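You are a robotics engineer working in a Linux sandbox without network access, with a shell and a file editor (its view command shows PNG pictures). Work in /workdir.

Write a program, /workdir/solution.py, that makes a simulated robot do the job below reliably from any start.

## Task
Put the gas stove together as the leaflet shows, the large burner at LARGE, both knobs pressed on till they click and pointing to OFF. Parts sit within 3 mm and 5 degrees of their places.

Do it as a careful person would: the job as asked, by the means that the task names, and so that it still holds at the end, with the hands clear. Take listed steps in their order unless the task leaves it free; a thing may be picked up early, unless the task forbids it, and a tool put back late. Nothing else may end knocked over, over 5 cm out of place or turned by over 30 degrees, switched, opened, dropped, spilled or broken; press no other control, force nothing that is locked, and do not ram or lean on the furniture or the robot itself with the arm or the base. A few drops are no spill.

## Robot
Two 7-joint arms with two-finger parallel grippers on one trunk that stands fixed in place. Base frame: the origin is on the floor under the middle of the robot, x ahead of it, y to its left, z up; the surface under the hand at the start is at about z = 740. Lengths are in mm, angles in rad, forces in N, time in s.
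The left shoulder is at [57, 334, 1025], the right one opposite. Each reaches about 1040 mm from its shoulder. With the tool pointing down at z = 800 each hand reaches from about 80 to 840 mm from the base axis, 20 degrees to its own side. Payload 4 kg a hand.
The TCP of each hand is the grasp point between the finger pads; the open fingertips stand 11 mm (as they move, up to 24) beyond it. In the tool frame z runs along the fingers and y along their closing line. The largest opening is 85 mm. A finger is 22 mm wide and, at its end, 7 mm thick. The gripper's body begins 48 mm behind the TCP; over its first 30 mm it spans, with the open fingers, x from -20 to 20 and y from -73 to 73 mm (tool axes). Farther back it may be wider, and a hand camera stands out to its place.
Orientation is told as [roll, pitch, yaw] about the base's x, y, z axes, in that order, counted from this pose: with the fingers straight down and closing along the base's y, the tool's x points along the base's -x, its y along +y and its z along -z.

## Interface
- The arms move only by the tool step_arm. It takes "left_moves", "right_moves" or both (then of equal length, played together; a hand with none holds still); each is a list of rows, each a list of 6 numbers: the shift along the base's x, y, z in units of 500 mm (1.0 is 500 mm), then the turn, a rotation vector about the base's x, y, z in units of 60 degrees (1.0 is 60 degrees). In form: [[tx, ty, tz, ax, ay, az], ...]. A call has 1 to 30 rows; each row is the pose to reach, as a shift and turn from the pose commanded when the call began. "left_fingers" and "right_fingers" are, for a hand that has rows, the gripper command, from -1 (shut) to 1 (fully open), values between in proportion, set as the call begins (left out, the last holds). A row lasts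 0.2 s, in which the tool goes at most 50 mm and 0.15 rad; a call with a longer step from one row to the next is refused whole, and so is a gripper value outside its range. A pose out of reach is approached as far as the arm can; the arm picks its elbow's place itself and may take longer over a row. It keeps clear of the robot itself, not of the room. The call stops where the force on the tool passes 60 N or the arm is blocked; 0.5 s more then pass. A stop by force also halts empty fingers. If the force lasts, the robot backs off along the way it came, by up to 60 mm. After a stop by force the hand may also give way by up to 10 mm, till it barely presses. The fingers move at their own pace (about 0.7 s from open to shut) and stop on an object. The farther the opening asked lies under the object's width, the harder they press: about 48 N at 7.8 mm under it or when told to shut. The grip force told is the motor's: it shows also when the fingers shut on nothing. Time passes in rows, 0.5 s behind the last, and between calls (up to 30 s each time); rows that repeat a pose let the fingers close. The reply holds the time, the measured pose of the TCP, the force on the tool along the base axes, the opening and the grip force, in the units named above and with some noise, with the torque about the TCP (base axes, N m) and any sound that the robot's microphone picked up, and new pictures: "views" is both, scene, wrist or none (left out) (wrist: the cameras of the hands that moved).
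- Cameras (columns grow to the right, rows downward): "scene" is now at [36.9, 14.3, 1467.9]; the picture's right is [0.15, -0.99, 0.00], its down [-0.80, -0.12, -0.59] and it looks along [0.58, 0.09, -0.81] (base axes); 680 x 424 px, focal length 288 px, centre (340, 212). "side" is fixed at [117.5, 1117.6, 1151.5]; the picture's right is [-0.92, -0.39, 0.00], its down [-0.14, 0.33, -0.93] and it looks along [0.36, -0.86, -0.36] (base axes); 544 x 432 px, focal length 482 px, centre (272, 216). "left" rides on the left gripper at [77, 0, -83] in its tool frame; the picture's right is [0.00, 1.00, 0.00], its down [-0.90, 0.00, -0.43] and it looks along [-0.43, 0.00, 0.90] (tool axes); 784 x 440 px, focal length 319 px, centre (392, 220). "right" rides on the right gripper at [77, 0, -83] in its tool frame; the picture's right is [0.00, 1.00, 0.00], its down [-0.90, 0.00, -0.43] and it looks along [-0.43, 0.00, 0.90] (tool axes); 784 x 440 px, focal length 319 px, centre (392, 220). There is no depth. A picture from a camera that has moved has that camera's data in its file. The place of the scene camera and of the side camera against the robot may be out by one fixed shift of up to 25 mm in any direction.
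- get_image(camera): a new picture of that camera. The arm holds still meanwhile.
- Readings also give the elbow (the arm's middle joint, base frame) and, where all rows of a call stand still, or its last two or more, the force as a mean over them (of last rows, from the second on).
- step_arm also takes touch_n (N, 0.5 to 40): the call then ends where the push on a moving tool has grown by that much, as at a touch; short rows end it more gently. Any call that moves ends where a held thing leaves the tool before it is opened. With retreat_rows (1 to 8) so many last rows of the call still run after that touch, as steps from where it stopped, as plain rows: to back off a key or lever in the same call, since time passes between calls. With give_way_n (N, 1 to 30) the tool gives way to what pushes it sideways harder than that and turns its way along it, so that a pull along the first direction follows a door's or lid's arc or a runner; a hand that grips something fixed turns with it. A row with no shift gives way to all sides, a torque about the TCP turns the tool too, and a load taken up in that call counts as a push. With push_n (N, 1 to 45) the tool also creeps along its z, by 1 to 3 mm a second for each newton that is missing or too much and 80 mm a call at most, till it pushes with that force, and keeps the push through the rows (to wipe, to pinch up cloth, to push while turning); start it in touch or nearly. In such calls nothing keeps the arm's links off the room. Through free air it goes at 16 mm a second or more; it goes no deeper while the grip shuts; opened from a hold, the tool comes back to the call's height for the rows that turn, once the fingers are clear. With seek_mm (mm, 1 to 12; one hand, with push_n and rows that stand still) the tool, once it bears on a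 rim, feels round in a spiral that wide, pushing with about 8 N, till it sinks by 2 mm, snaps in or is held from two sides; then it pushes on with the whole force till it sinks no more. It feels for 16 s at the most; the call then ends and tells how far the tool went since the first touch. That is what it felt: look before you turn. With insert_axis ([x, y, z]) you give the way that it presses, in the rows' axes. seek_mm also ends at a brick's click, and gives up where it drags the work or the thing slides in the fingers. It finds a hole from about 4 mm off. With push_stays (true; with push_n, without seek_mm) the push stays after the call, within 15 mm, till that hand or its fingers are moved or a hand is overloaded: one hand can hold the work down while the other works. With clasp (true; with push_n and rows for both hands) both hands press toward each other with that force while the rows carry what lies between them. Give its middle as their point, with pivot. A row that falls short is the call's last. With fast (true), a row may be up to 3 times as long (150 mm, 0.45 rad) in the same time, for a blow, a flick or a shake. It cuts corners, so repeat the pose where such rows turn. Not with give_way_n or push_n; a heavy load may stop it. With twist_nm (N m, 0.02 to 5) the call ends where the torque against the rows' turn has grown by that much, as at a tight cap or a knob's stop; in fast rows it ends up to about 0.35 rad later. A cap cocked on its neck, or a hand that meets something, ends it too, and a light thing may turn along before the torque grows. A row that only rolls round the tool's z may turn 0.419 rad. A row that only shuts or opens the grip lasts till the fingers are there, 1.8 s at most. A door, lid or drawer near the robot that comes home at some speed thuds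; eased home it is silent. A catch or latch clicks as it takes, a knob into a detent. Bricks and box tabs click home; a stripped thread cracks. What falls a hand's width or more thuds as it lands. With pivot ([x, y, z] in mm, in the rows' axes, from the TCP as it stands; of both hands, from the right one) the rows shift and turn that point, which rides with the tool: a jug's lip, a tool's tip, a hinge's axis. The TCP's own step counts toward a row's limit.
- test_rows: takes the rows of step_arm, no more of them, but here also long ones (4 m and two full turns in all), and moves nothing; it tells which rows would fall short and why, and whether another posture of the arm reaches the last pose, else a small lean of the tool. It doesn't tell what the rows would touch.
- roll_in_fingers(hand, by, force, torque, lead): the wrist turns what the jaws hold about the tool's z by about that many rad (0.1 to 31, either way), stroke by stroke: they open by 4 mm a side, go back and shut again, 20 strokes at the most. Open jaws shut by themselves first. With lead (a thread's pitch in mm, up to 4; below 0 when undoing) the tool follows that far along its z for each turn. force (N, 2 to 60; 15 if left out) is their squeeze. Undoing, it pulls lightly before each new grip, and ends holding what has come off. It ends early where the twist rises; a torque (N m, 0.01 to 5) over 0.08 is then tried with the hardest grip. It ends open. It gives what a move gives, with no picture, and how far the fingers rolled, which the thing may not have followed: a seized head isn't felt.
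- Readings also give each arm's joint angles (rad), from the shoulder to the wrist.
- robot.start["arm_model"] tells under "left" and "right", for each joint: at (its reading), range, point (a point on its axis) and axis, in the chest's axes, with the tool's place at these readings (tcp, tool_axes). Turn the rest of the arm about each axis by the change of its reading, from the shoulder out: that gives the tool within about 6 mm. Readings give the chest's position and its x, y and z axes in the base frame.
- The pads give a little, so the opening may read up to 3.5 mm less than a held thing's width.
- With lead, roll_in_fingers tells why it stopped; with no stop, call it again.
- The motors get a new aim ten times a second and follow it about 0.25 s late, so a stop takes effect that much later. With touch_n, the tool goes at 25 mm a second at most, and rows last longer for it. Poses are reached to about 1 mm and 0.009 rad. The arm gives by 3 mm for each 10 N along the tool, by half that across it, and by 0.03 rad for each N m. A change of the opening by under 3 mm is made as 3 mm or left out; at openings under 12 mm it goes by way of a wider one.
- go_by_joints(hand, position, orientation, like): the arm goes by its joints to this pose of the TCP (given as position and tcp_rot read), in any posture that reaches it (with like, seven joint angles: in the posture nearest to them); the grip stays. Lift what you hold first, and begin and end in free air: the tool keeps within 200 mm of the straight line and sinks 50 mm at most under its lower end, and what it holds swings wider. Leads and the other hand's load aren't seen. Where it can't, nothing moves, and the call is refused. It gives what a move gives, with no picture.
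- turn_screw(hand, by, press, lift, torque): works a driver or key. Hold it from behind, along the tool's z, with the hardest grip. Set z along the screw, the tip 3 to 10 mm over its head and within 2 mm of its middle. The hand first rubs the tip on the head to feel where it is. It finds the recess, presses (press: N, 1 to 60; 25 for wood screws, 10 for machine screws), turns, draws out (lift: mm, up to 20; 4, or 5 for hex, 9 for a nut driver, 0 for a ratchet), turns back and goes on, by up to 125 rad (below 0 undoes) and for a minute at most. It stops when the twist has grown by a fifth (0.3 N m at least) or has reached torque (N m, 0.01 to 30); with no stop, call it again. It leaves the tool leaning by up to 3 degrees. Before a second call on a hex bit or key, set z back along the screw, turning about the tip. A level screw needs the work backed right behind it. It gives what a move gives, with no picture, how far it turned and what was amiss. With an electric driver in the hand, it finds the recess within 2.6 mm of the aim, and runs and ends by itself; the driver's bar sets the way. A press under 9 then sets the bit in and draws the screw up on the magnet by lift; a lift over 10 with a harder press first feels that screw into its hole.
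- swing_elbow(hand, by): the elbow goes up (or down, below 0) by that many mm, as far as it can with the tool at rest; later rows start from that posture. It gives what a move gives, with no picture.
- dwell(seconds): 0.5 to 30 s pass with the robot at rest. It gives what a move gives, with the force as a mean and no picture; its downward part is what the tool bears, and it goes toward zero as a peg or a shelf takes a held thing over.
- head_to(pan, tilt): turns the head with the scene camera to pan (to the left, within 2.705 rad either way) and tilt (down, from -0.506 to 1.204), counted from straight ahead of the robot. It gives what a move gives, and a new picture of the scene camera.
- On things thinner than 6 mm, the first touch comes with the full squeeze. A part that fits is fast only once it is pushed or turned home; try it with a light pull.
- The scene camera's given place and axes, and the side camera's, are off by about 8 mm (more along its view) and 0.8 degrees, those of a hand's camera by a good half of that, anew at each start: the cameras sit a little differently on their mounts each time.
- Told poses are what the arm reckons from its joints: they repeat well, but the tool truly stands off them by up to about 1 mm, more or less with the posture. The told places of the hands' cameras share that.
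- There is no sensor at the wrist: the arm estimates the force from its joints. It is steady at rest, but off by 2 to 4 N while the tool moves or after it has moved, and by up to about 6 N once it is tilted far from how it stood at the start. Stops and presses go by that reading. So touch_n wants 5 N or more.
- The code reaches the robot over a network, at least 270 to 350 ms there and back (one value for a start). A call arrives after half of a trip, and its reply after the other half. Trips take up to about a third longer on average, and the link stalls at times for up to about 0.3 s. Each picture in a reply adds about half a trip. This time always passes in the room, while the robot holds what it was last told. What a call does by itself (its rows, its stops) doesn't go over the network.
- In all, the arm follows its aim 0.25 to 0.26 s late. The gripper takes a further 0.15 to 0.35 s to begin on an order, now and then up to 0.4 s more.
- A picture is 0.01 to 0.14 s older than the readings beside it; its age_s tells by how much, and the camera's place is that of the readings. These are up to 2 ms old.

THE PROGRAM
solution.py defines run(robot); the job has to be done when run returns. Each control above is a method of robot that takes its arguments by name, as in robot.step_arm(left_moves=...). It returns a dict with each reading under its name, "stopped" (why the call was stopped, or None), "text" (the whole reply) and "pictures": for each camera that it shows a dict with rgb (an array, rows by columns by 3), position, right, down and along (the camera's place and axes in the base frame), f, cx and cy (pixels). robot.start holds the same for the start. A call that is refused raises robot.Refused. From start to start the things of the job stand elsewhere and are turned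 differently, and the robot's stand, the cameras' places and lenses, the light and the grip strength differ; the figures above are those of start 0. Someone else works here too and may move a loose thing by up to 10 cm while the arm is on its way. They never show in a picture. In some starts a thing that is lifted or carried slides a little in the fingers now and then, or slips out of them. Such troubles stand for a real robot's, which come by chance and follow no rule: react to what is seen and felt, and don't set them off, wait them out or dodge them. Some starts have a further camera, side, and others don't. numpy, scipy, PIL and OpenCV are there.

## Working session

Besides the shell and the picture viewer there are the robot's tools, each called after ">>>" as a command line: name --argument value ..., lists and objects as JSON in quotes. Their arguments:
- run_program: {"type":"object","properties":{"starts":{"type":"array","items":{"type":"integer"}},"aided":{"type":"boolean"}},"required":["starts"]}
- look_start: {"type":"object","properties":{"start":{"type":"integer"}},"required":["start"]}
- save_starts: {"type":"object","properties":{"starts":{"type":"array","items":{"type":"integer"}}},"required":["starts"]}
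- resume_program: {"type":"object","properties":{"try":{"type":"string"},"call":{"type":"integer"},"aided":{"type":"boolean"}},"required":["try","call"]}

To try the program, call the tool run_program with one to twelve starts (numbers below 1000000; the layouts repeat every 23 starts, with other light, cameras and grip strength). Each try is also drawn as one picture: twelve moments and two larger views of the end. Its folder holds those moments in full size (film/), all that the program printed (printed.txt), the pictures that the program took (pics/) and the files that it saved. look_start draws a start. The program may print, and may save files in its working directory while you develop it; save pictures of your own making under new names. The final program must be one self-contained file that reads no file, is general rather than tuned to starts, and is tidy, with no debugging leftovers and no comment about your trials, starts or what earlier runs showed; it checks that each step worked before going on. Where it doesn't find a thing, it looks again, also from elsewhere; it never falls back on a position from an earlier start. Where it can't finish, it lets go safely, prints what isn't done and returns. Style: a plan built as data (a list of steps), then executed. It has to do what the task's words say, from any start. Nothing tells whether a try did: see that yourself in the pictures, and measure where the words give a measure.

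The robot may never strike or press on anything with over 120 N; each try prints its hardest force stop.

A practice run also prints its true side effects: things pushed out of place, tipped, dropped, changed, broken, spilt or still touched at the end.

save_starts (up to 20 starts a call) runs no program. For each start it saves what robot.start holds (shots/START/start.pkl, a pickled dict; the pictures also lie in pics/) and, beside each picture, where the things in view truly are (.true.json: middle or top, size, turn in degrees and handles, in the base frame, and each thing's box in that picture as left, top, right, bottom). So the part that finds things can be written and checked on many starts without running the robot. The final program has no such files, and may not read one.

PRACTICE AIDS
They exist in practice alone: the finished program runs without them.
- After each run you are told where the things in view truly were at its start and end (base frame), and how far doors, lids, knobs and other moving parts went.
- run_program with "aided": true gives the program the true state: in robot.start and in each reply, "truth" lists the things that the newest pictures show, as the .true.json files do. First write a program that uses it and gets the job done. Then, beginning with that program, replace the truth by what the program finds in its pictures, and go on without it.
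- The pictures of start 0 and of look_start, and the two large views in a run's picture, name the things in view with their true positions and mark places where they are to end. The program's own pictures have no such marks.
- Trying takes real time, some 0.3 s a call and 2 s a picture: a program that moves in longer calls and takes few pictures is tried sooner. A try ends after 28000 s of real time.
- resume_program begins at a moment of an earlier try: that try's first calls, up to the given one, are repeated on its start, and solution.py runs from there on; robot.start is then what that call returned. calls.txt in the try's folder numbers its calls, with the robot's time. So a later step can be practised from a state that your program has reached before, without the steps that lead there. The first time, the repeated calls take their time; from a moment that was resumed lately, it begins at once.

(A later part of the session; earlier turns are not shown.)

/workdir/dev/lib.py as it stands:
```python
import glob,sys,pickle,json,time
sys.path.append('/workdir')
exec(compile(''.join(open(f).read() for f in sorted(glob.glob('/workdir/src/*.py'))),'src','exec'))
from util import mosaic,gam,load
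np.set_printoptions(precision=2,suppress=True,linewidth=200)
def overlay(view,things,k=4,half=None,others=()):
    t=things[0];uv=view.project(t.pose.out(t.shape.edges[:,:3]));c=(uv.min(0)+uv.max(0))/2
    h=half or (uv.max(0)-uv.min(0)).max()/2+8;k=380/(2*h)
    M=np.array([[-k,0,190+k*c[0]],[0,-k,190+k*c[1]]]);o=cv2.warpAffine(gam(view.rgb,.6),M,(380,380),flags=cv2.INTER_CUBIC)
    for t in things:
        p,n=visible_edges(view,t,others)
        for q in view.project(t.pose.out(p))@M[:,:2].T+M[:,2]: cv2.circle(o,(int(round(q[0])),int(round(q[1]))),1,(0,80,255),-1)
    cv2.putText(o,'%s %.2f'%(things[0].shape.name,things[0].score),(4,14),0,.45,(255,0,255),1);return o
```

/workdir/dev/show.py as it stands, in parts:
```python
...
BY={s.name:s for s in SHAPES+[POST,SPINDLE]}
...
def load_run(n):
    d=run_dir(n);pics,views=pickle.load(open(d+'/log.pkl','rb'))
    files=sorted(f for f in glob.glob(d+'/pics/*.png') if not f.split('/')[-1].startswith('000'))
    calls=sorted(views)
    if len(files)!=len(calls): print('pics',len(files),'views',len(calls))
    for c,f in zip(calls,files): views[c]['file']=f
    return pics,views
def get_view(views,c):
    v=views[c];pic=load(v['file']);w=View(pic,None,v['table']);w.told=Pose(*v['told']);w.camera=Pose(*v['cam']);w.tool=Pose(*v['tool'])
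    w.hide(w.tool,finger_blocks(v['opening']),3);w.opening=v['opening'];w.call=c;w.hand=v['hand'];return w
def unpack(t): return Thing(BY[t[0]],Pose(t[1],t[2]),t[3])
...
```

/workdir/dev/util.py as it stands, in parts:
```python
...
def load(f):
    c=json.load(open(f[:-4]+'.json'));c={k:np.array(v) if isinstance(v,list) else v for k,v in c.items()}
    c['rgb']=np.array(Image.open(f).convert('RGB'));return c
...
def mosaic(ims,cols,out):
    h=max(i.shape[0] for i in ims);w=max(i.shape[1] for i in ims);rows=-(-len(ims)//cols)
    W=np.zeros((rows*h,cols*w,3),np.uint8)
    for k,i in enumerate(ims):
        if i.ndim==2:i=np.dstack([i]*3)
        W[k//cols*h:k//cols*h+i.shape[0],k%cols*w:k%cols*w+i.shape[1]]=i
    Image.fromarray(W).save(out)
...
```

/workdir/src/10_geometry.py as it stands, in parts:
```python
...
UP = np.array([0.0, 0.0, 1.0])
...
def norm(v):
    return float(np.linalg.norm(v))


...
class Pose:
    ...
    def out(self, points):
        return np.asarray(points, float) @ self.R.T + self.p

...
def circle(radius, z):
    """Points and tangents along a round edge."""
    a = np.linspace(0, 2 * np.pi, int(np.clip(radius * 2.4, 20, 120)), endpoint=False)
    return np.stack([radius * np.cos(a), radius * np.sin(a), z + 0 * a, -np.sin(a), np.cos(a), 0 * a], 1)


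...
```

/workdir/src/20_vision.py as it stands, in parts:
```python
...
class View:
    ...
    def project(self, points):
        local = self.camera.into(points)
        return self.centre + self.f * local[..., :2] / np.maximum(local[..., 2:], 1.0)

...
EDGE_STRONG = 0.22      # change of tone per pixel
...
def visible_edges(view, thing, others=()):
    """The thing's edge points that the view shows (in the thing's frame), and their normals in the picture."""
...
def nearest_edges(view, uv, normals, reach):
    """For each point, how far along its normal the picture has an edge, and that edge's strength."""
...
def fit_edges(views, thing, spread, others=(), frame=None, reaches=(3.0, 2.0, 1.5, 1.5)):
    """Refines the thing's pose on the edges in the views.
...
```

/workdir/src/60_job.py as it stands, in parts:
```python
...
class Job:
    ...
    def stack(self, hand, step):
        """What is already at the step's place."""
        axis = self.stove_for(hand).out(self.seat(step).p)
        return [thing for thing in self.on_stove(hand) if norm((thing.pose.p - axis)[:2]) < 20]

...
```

View /workdir/pics/m.png

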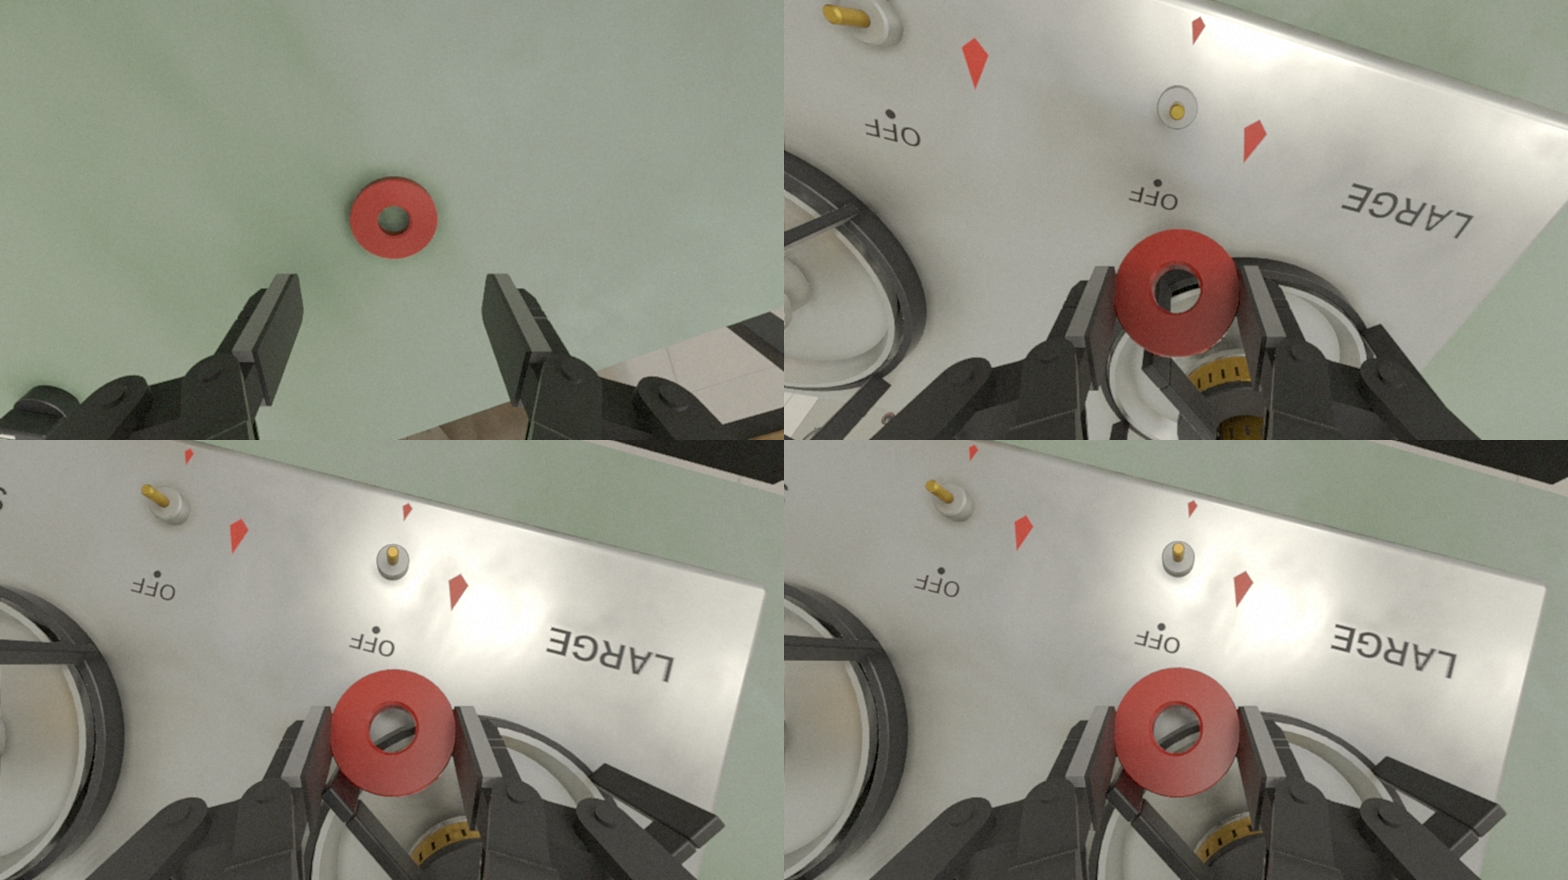

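```bash
cd /workdir && sed -n '/=====/,$p' runs/009_start1/log.txt | grep -v 'travel\|rest' | cut -c1-190; sed -n '/=====/,$p' runs/009_start0/log.txt | grep -v 'travel\|rest' | cut -c1-160 | head -70; python3 - <<'E'
import sys; sys.path.insert(0,'/workdir/dev')
from show import *
pics,views=load_run('9.1')
cs=sorted(views)[-2:]
s=load('/workdir/start0/pics/000_side.png')['rgb']
mosaic([gam(get_view(views,c).rgb) for c in cs]+[gam(cv2.resize(s[60:280,:392],None,fx=2,fy=2,interpolation=cv2.INTER_CUBIC))]+[gam(get_view(load_run('9.0')[1],46).rgb)],2,'/workdir/pics/m.png')
E
```

```text
[46 117s] ===== the drip tray at LARGE
[48 121s] transfer left cost 0.1 [418.84 367.77 768.19] [ 0.5  -0.    2.35] -> [0.5  0.   2.35]
[50 126s] before grasp [0.58 0.3  0.4 ] 0.00 0.82
[53 132s] grip 2.40 31.70 [-0.64 -0.87 -0.74] [-0.8  1.2  2. ]
[56 139s] held level [-0.13 -0.45  5.92] 0.47 free [ 0.23 -1.31  2.64] [ 1.29 -0.68 -0.13] 0.54
[56 139s] held wide [ 0.3  -1.5   2.69] [ 1.35 -0.44 -0.09] 0.58
[56 139s] guide burner post [ 0.17  0.38 -0.  ] [ 0.17  0.38 -0.  ] 0.85
[58 144s] down [-0.18 -0.57 -1.52] [-1.   0.6  3.2] 2.40
[61 150s] check [ 0.6   0.51 -0.13] [-0.02  0.42 -0.08] 0.78 firm [0.92 0.67 0.02] 0.75
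[61 150s] ===== the drip tray at SMALL
[63 154s] transfer right cost 0.1 [ 391.99 -557.28  769.5 ] [-0.5  -0.   -2.11] -> [-0.49  0.   -2.11]
[65 159s] before grasp [ 2.06 -1.4   0.68] 0.00 0.82
[68 165s] grip 2.80 31.90 [-0.07 -0.3   0.6 ] [ 1.5  0.1 -1.9]
[71 171s] held level [-2.97  2.12  4.46] 0.26 free [-2.65  2.48  3.58] [-0.34  0.34 -0.07] 0.26
[71 171s] held wide [-3.17  2.74  5.11] [-1.44 -0.27  0.03] 0.31
[71 171s] TROUBLE the drip tray does not show in the fingers
[45 106s] ===== the drip tray at LARGE
[48 113s] transfer left cost 0.1 [434.89 544.24 767.82] [ 0.5  -0.    2.35] -> [0.49 0.   2.41]
[50 118s] before grasp [-0.88 -0.67  0.01] -0.00 0.81
[53 124s] grip 4.30 44.40 [0.29 0.11 0.81] [1.  1.4 1.2]
[56 130s] held level [-0.97 -0.54  1.98] 0.33 free [-0.8  -1.13  1.79] [ 1.47 -0.49 -0.1 ] 0.52
[56 130s] held wide [-0.86 -0.63  3.95] [ 1.07  0.01 -0.01] 0.57
[56 130s] guide burner post [ 0.01  0.31 -0.  ] [ 0.01  0.31 -0.  ] 0.89
[58 136s] down [ 0.3  -0.34  0.21] [-0.2  0.1  2.5] 4.30
[61 141s] check [0.55 0.46 0.07] [-0.21  0.31 -0.07] 0.74 firm [0.7  0.51 0.03] 0.73
[61 141s] ===== the drip tray at SMALL
[63 145s] transfer right cost 0.2 [ 458.59 -340.28  766.83] [-0.5  -0.   -2.63] -> [-0.49  0.   -2.56]
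[65 151s] before grasp [-0.66  0.36 -0.04] 0.00 0.85
[68 157s] grip 4.30 45.10 [-0.73  0.53  0.14] [ 1.  -1.4  1. ]
[71 163s] held level [-0.74 -0.12  3.67] 0.51 free [-0.62  0.29  2.46] [-0.63 -0.24  0.04] 0.59
[71 163s] held wide [-0.56  0.54  2.19] [-0.85 -0.17  0.04] 0.59
[71 163s] guide burner post [-0.37  0.04 -0.  ] [-0.37  0.04 -0.  ] 0.83
[73 168s] down [-1.03  0.58 -1.87] [-1.3  1.2  1.5] 4.30
[76 174s] check [ 0.09 -0.38 -0.14] [ 0.09  0.16 -0.09] 0.82 firm [ 0.24 -0.52  0.  ] 0.81
[76 174s] ===== the large burner cup at LARGE
[78 179s] transfer left cost 0.0 [401.21 627.81 764.81] [-0.    0.    1.32] -> [0.   0.   1.37]
[80 183s] before grasp [-0.47 -0.18 -0.26] 0.00 0.75
[83 190s] grip 67.60 47.20 [ 0.16  0.37 -0.15] [-1.3  0.  -1.1]
[86 197s] held level [ 0.73  0.05 -0.23] 0.57 free [0.35 0.   0.02] [ 0.17 -0.47  0.  ] 0.58
[86 197s] held wide [-0.18  0.49 -0.56] [-0.6  -1.85 -0.01] 0.63
[86 197s] guide burner post [-0.39  0.46 -0.  ] [-0.39  0.46 -2.  ] 1.00
[88 203s] down [-0.14 -0.11  1.01] [-1.6 -0.9  5.9] 67.60
[91 209s] check [-0.12  0.88  1.28] [ 0.59 -0.22 -0.02] 0.82 firm [-0.17  1.14  0.02] 0.67
[91 209s] ===== the small burner cup at SMALL
[94 216s] transfer right cost 0.3 [ 368.55 -445.23  766.61] [-0.    0.13 -0.79] -> [ 0.    0.14 -0.73]
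[96 219s] before grasp [3.88 4.07 0.  ] -0.00 0.00
[98 222s]   seen large flame ring [ 481.88 -455.89  738.97] 0 0.94 0.97
[98 222s]   seen small burner cup [ 360.07 -538.47  738.97] 0 0.92 0.94
[98 222s]   seen knob [ 576.62 -508.45  738.97] 72 0.63 0.00
[99 222s] transfer right cost 0.3 [ 360.07 -538.47  766.79] [-0.   -0.   -1.05] -> [ 0.    0.   -0.99]
[101 227s] before grasp [-0.31  1.04  0.35] 0.00 0.74
[104 234s] grip 55.70 47.40 [0.44 0.62 0.76] [ 0.4  0.  -0.4]
[107 241s] held level [ 0.26 -0.03  0.32] 0.61 free [-0.56 -0.07  0.94] [ 0.33 -1.04  0.  ] 0.61
[107 241s] guide burner post [-0.26 -0.13 -0.  ] [-0.26 -0.13 -2.  ] 1.00
[109 246s] down [-0.05  0.68  1.5 ] [-1.9 -3.2  4.8] 55.70
[112 252s] check [ 1.24 -0.38  1.09] [-0.76 -2.04 -0.01] 0.69 firm [ 0.58 -0.38  0.01] 0.66
[112 252s] ===== the centre burner at LARGE
[114 256s] transfer left cost 0.1 [736.23 429.34 778.85] [-0.   -0.    1.31] -> [0.   0.   1.37]
[116 261s] before grasp [-0.37  0.06 -0.41] 0.00 0.94
[119 268s] grip 25.20 47.60 [0.24 0.49 0.17] [ 0.1  1.1 -0.6]
[122 274s] held level [-0.77 -0.    1.88] 1.00 free [-0.69 -0.14  1.88] [ 0.42  0.18 -0.  ] 1.00
[122 274s] guide large burner cup [-0.37  0.18  0.01] [ -0.53   1.32 -18.97] 0.85
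[124 279s] down [ 0.64  0.32 -1.13] [-0.9  1.9  2. ] 25.20
[127 284s] check [-0.61  0.67 -1.38] [-1.09  0.6  -0.01] 0.97 firm [-0.42  0.49 -0.  ] 0.94
[127 284s] ===== the centre burner at SMALL
[127 284s] TROUBLE no hand can take the centre burner to its place
[127 284s] ===== the centre burner at SMALL
[127 284s] TROUBLE no hand can take the centre burner to its place
[127 284s] ===== the centre burner at SMALL
[127 284s] TROUBLE no hand can take the centre burner to its place
[127 284s] ===== the centre burner at SMALL
[127 284s] TROUBLE no hand can take the centre burner to its place
[127 284s] ===== the centre burner at SMALL
[127 284s] TROUBLE no hand can take the centre burner to its place
[127 284s] ===== the centre burner at SMALL
[127 284s] TROUBLE no hand can take the centre burner to its placeTraceback (most recent call last):
  File "<stdin>", line 6, in <module>
  File "/workdir/dev/show.py", line 14, in get_view
    v=views[c];pic=load(v['file']);w=View(pic,None,v['table']);w.told=Pose(*v['told']);w.camera=Pose(*v['cam']);w.tool=Pose(*v['tool'])
      ~~~~~^^^
KeyError: 46
```

View /workdir/pics/m.png

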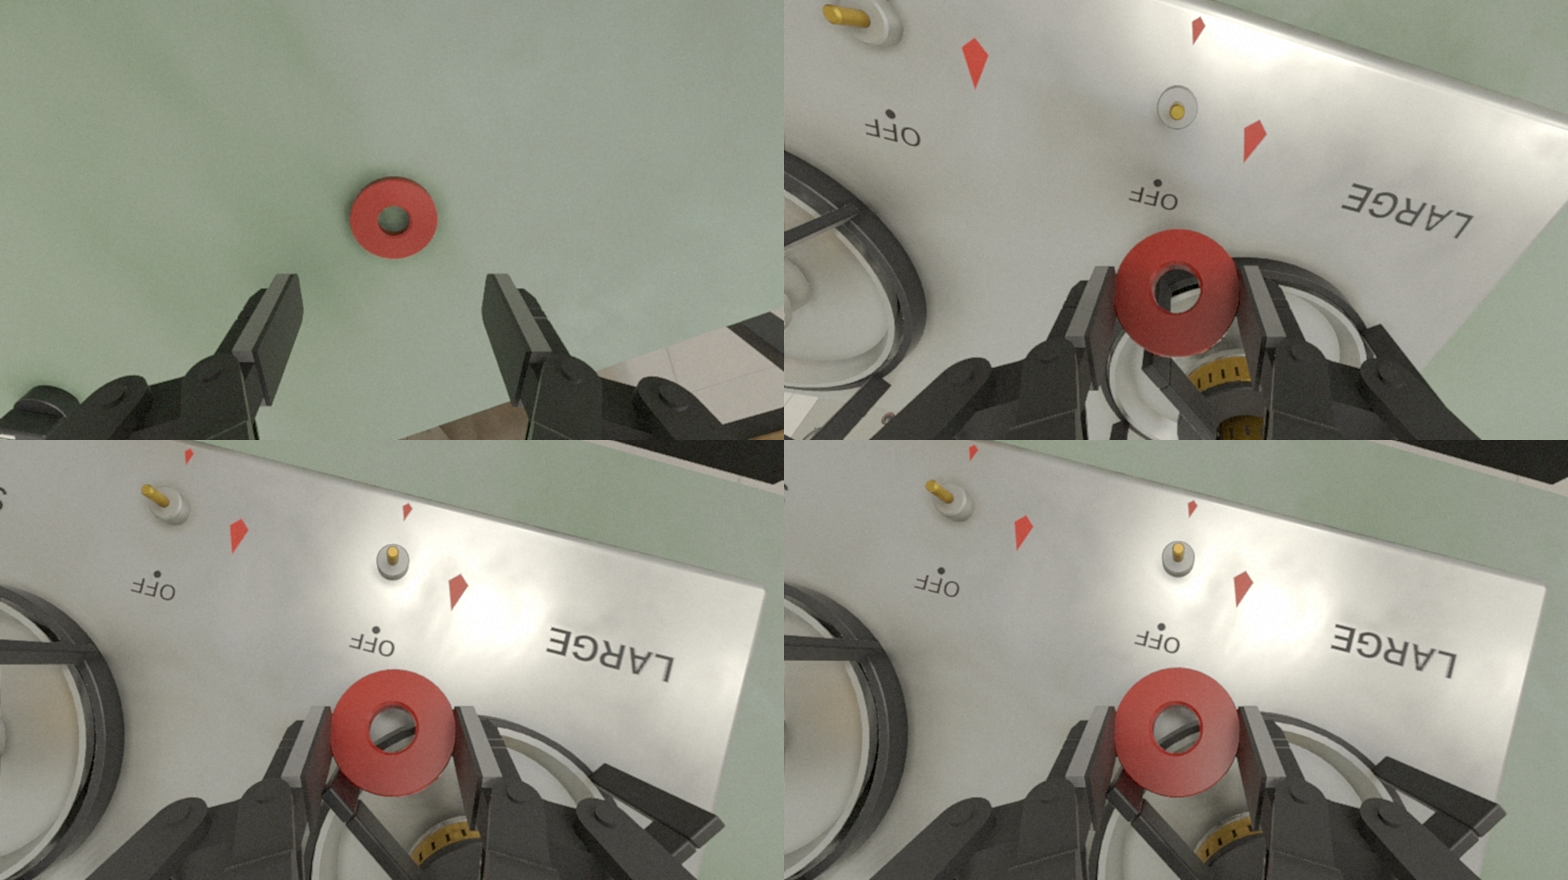

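```bash
cd /workdir && head -32 runs/009_start1/log.txt | grep calib; python3 - <<'E'
import sys; sys.path.insert(0,'/workdir/dev')
from show import *
pics,views=load_run('9.1')
cs=sorted(views)[-2:]
s=load('/workdir/start0/pics/000_side.png')['rgb']
mosaic([gam(get_view(views,c).rgb) for c in cs]+[gam(cv2.resize(s[60:280,:392],None,fx=2,fy=2,interpolation=cv2.INTER_CUBIC))]+[gam(get_view(load_run('9.0')[1],45).rgb)],2,'/workdir/pics/m.png')
E
```

```text
[16 47s] calib left [ 3.78  0.69 -0.28] [ 0.05 -0.48  0.12] [ 470.09 -116.75  810.32] -0.29 0.15
[30 78s] calib right [-7.78  0.09  1.28] [-0.15  0.01  0.38] [ 468.72 -118.42  811.67] -0.69 0.14
```

View /workdir/pics/m.png

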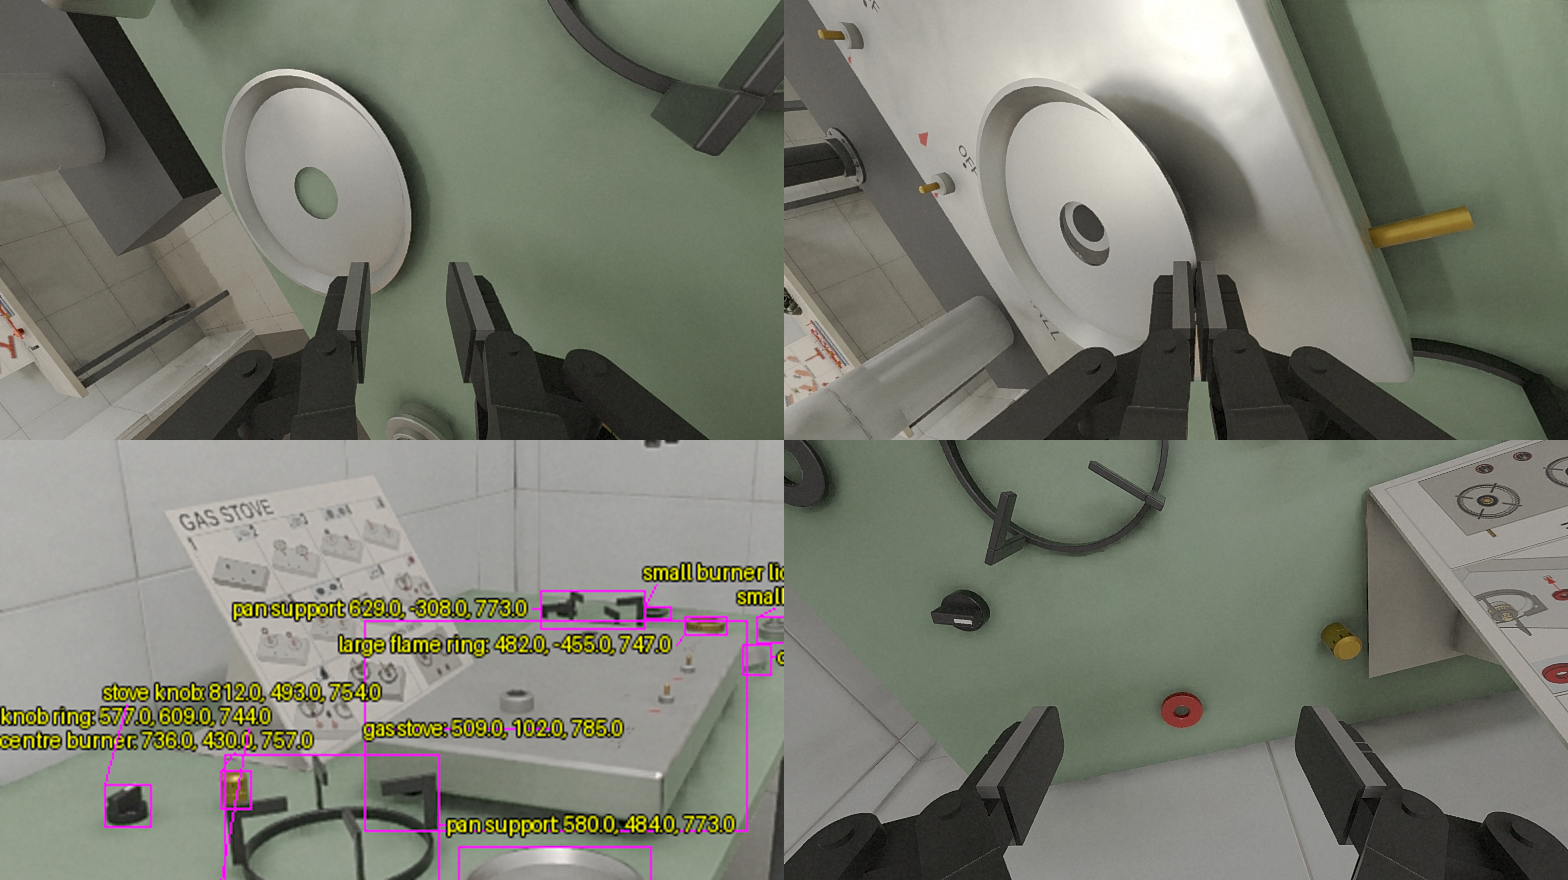

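```bash
cd /workdir && cat > dev/refit.py <<'E'
# refines radius and height of each round edge of a shape over the logged views
import sys; sys.path.insert(0,'/workdir/dev')
from show import *
def gather(runs,tags):
    data={}
    for r in runs:
        pics,views=load_run(r)
        for p in pics:
            if p['tag'] in tags and p['thing'][3]>0.45:
                v=get_view(views,p['call']);data.setdefault(p['thing'][0],[]).append((v,unpack(p['thing']),[unpack(t) for t in p['others']],p['tag']))
    return data
def refit(name,items,circles):
    shape=BY[name];circles=np.array(circles,float);n=len(circles)
    for it in range(5):
        shape.edges=np.vstack([circle(r,z) for r,z in circles]);ids=np.concatenate([[i]*len(circle(r,z)) for i,(r,z) in enumerate(circles)])
        key={tuple(np.round(e[:3],4)):i for e,i in zip(shape.edges,ids)}
        H=np.eye(2*n)*1.0;g=np.zeros(2*n);stat=[[] for _ in range(n)]
        for k,(v,t,o,tag) in enumerate(items):
            sp=np.array((2,2,0.5,.003,.003,.001)) if tag=='before grasp' else np.array((2,2,2,.02,.02,.001))
            f=fit_edges([v],t,sp,o,reaches=(2,1.5));pts,nr=visible_edges(v,f,o)
            if len(pts)<12: continue
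            I=np.array([key[tuple(np.round(p,4))] for p in pts]);uv=v.project(f.pose.out(pts));e,s=nearest_edges(v,uv,nr,2.5 if it<3 else 1.5)
            rad=pts*[1,1,0];rad/=np.linalg.norm(rad,axis=1,keepdims=True)
            d=lambda D:((v.project(f.pose.out(pts+.01*D))-uv)*nr).sum(1)/.01
            J=np.zeros((len(pts),2*n));J[np.arange(len(pts)),2*I]=d(rad);J[np.arange(len(pts)),2*I+1]=d(UP)
            P=np.stack([d(a)*q for a,q in zip(np.eye(3),sp)]+[d(np.cross(a,pts))*q for a,q in zip(np.eye(3)[:2],sp[3:])],1)
            w=np.clip(s/EDGE_STRONG-.35,0,1.5)/(1+(e/.8)**2)
            A=np.linalg.inv(P.T@(w[:,None]*P)+np.eye(5)*4);B=J.T@(w[:,None]*P)
            H+=J.T@(w[:,None]*J)-B@A@B.T;g+=J.T@(w*e)-B@A@(P.T@(w*e))
            for i in range(n): stat[i]+=list(((np.abs(e)<.9)&(s>.6*EDGE_STRONG))[I==i])
        H[1,1]+=1e4
        circles+=np.linalg.solve(H+np.eye(2*n)*5,g).reshape(n,2)
    sd=np.sqrt(np.diag(np.linalg.inv(H))).reshape(n,2)
    print(name,len(items));[print('   r %.2f z %.2f  sd %.2f %.2f  n %d ok %.2f'%(*c,*s,len(st),np.mean(st) if st else 0)) for c,s,st in zip(circles,sd,stat)]
if __name__=='__main__':
    data=gather(sys.argv[1].split(','),('before grasp','check','held'))
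    for name,items in data.items():
        sh=BY[name]
        if sh.period: continue
        rz=np.round(np.stack([np.hypot(*sh.edges[:,:2].T),sh.edges[:,2]],1),3);_,ix=np.unique(rz,axis=0,return_index=True)
        refit(name,items,rz[np.sort(ix)])
E
python3 dev/refit.py 8,9.0,9.1,9.2; python3 dev/show.py 9.2 80 200 "held"
```

```text
drip tray 20
   r 75.90 z 13.90  sd 0.05 0.01  n 1953 ok 0.80
   r 72.71 z 13.95  sd 0.05 0.03  n 1956 ok 0.85
   r 65.73 z 3.00  sd 0.04 0.04  n 1777 ok 0.89
   r 18.46 z 2.97  sd 0.03 0.04  n 767 ok 0.99
large burner cup 6
   r 33.58 z 18.60  sd 0.05 0.01  n 436 ok 0.84
   r 33.21 z 14.82  sd 0.43 0.91  n 6 ok 1.00
   r 24.50 z 24.89  sd 0.04 0.11  n 348 ok 0.79
   r 15.60 z 25.33  sd 0.04 0.10  n 212 ok 0.83
   r 7.94 z 34.55  sd 0.04 0.11  n 120 ok 0.93
   r 23.00 z 0.00  sd 1.00 1.00  n 0 ok 0.00
small burner cup 6
   r 27.56 z 18.60  sd 0.05 0.01  n 347 ok 0.82
   r 27.19 z 14.59  sd 1.00 1.00  n 0 ok 0.00
   r 18.65 z 25.13  sd 0.04 0.10  n 262 ok 0.96
   r 15.33 z 24.28  sd 0.04 0.11  n 210 ok 0.83
   r 7.86 z 34.69  sd 0.04 0.13  n 120 ok 0.97
   r 22.59 z 0.21  sd 0.38 0.90  n 11 ok 0.91
centre burner 9
   r 9.87 z 34.00  sd 0.04 0.01  n 177 ok 0.90
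   r 12.80 z 30.66  sd 0.04 0.10  n 211 ok 0.96
   r 12.71 z -0.00  sd 0.08 0.27  n 125 ok 0.92
large flame ring 3
   r 33.84 z 14.70  sd 0.06 0.01  n 217 ok 0.97
   r 25.68 z 14.18  sd 0.06 0.12  n 183 ok 0.88
   r 33.81 z 0.52  sd 0.09 0.54  n 78 ok 0.91
   r 25.63 z 1.02  sd 0.09 0.23  n 106 ok 0.87
small flame ring 3
   r 27.80 z 14.70  sd 0.06 0.01  n 178 ok 0.97
   r 19.67 z 14.21  sd 0.06 0.11  n 130 ok 0.91
   r 27.62 z 0.46  sd 0.11 0.33  n 81 ok 0.90
   r 19.69 z 1.22  sd 0.16 0.29  n 59 ok 0.83
large burner lid 3
   r 34.84 z 10.70  sd 0.07 0.01  n 229 ok 0.90
   r 34.38 z 7.33  sd 0.18 0.59  n 56 ok 0.96
   r 13.78 z 10.27  sd 0.06 0.15  n 84 ok 0.80
   r 13.91 z 1.62  sd 0.16 0.31  n 39 ok 0.90
   r 24.70 z 0.30  sd 1.00 1.00  n 0 ok 0.00
small burner lid 3
   r 28.85 z 10.70  sd 0.07 0.01  n 190 ok 0.92
   r 28.49 z 6.70  sd 0.12 0.43  n 69 ok 0.97
   r 13.71 z 10.07  sd 0.06 0.14  n 82 ok 0.83
   r 13.80 z 1.39  sd 0.16 0.33  n 41 ok 0.80
   r 18.70 z 0.30  sd 1.00 1.00  n 0 ok 0.00
knob ring 7
   r 23.73 z 7.70  sd 0.05 0.01  n 303 ok 0.97
   r 23.53 z 0.78  sd 0.12 0.60  n 30 ok 1.00
   r 9.21 z 7.57  sd 0.05 0.31  n 154 ok 0.54
   r 9.21 z 1.10  sd 0.05 0.40  n 138 ok 0.70
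8
```

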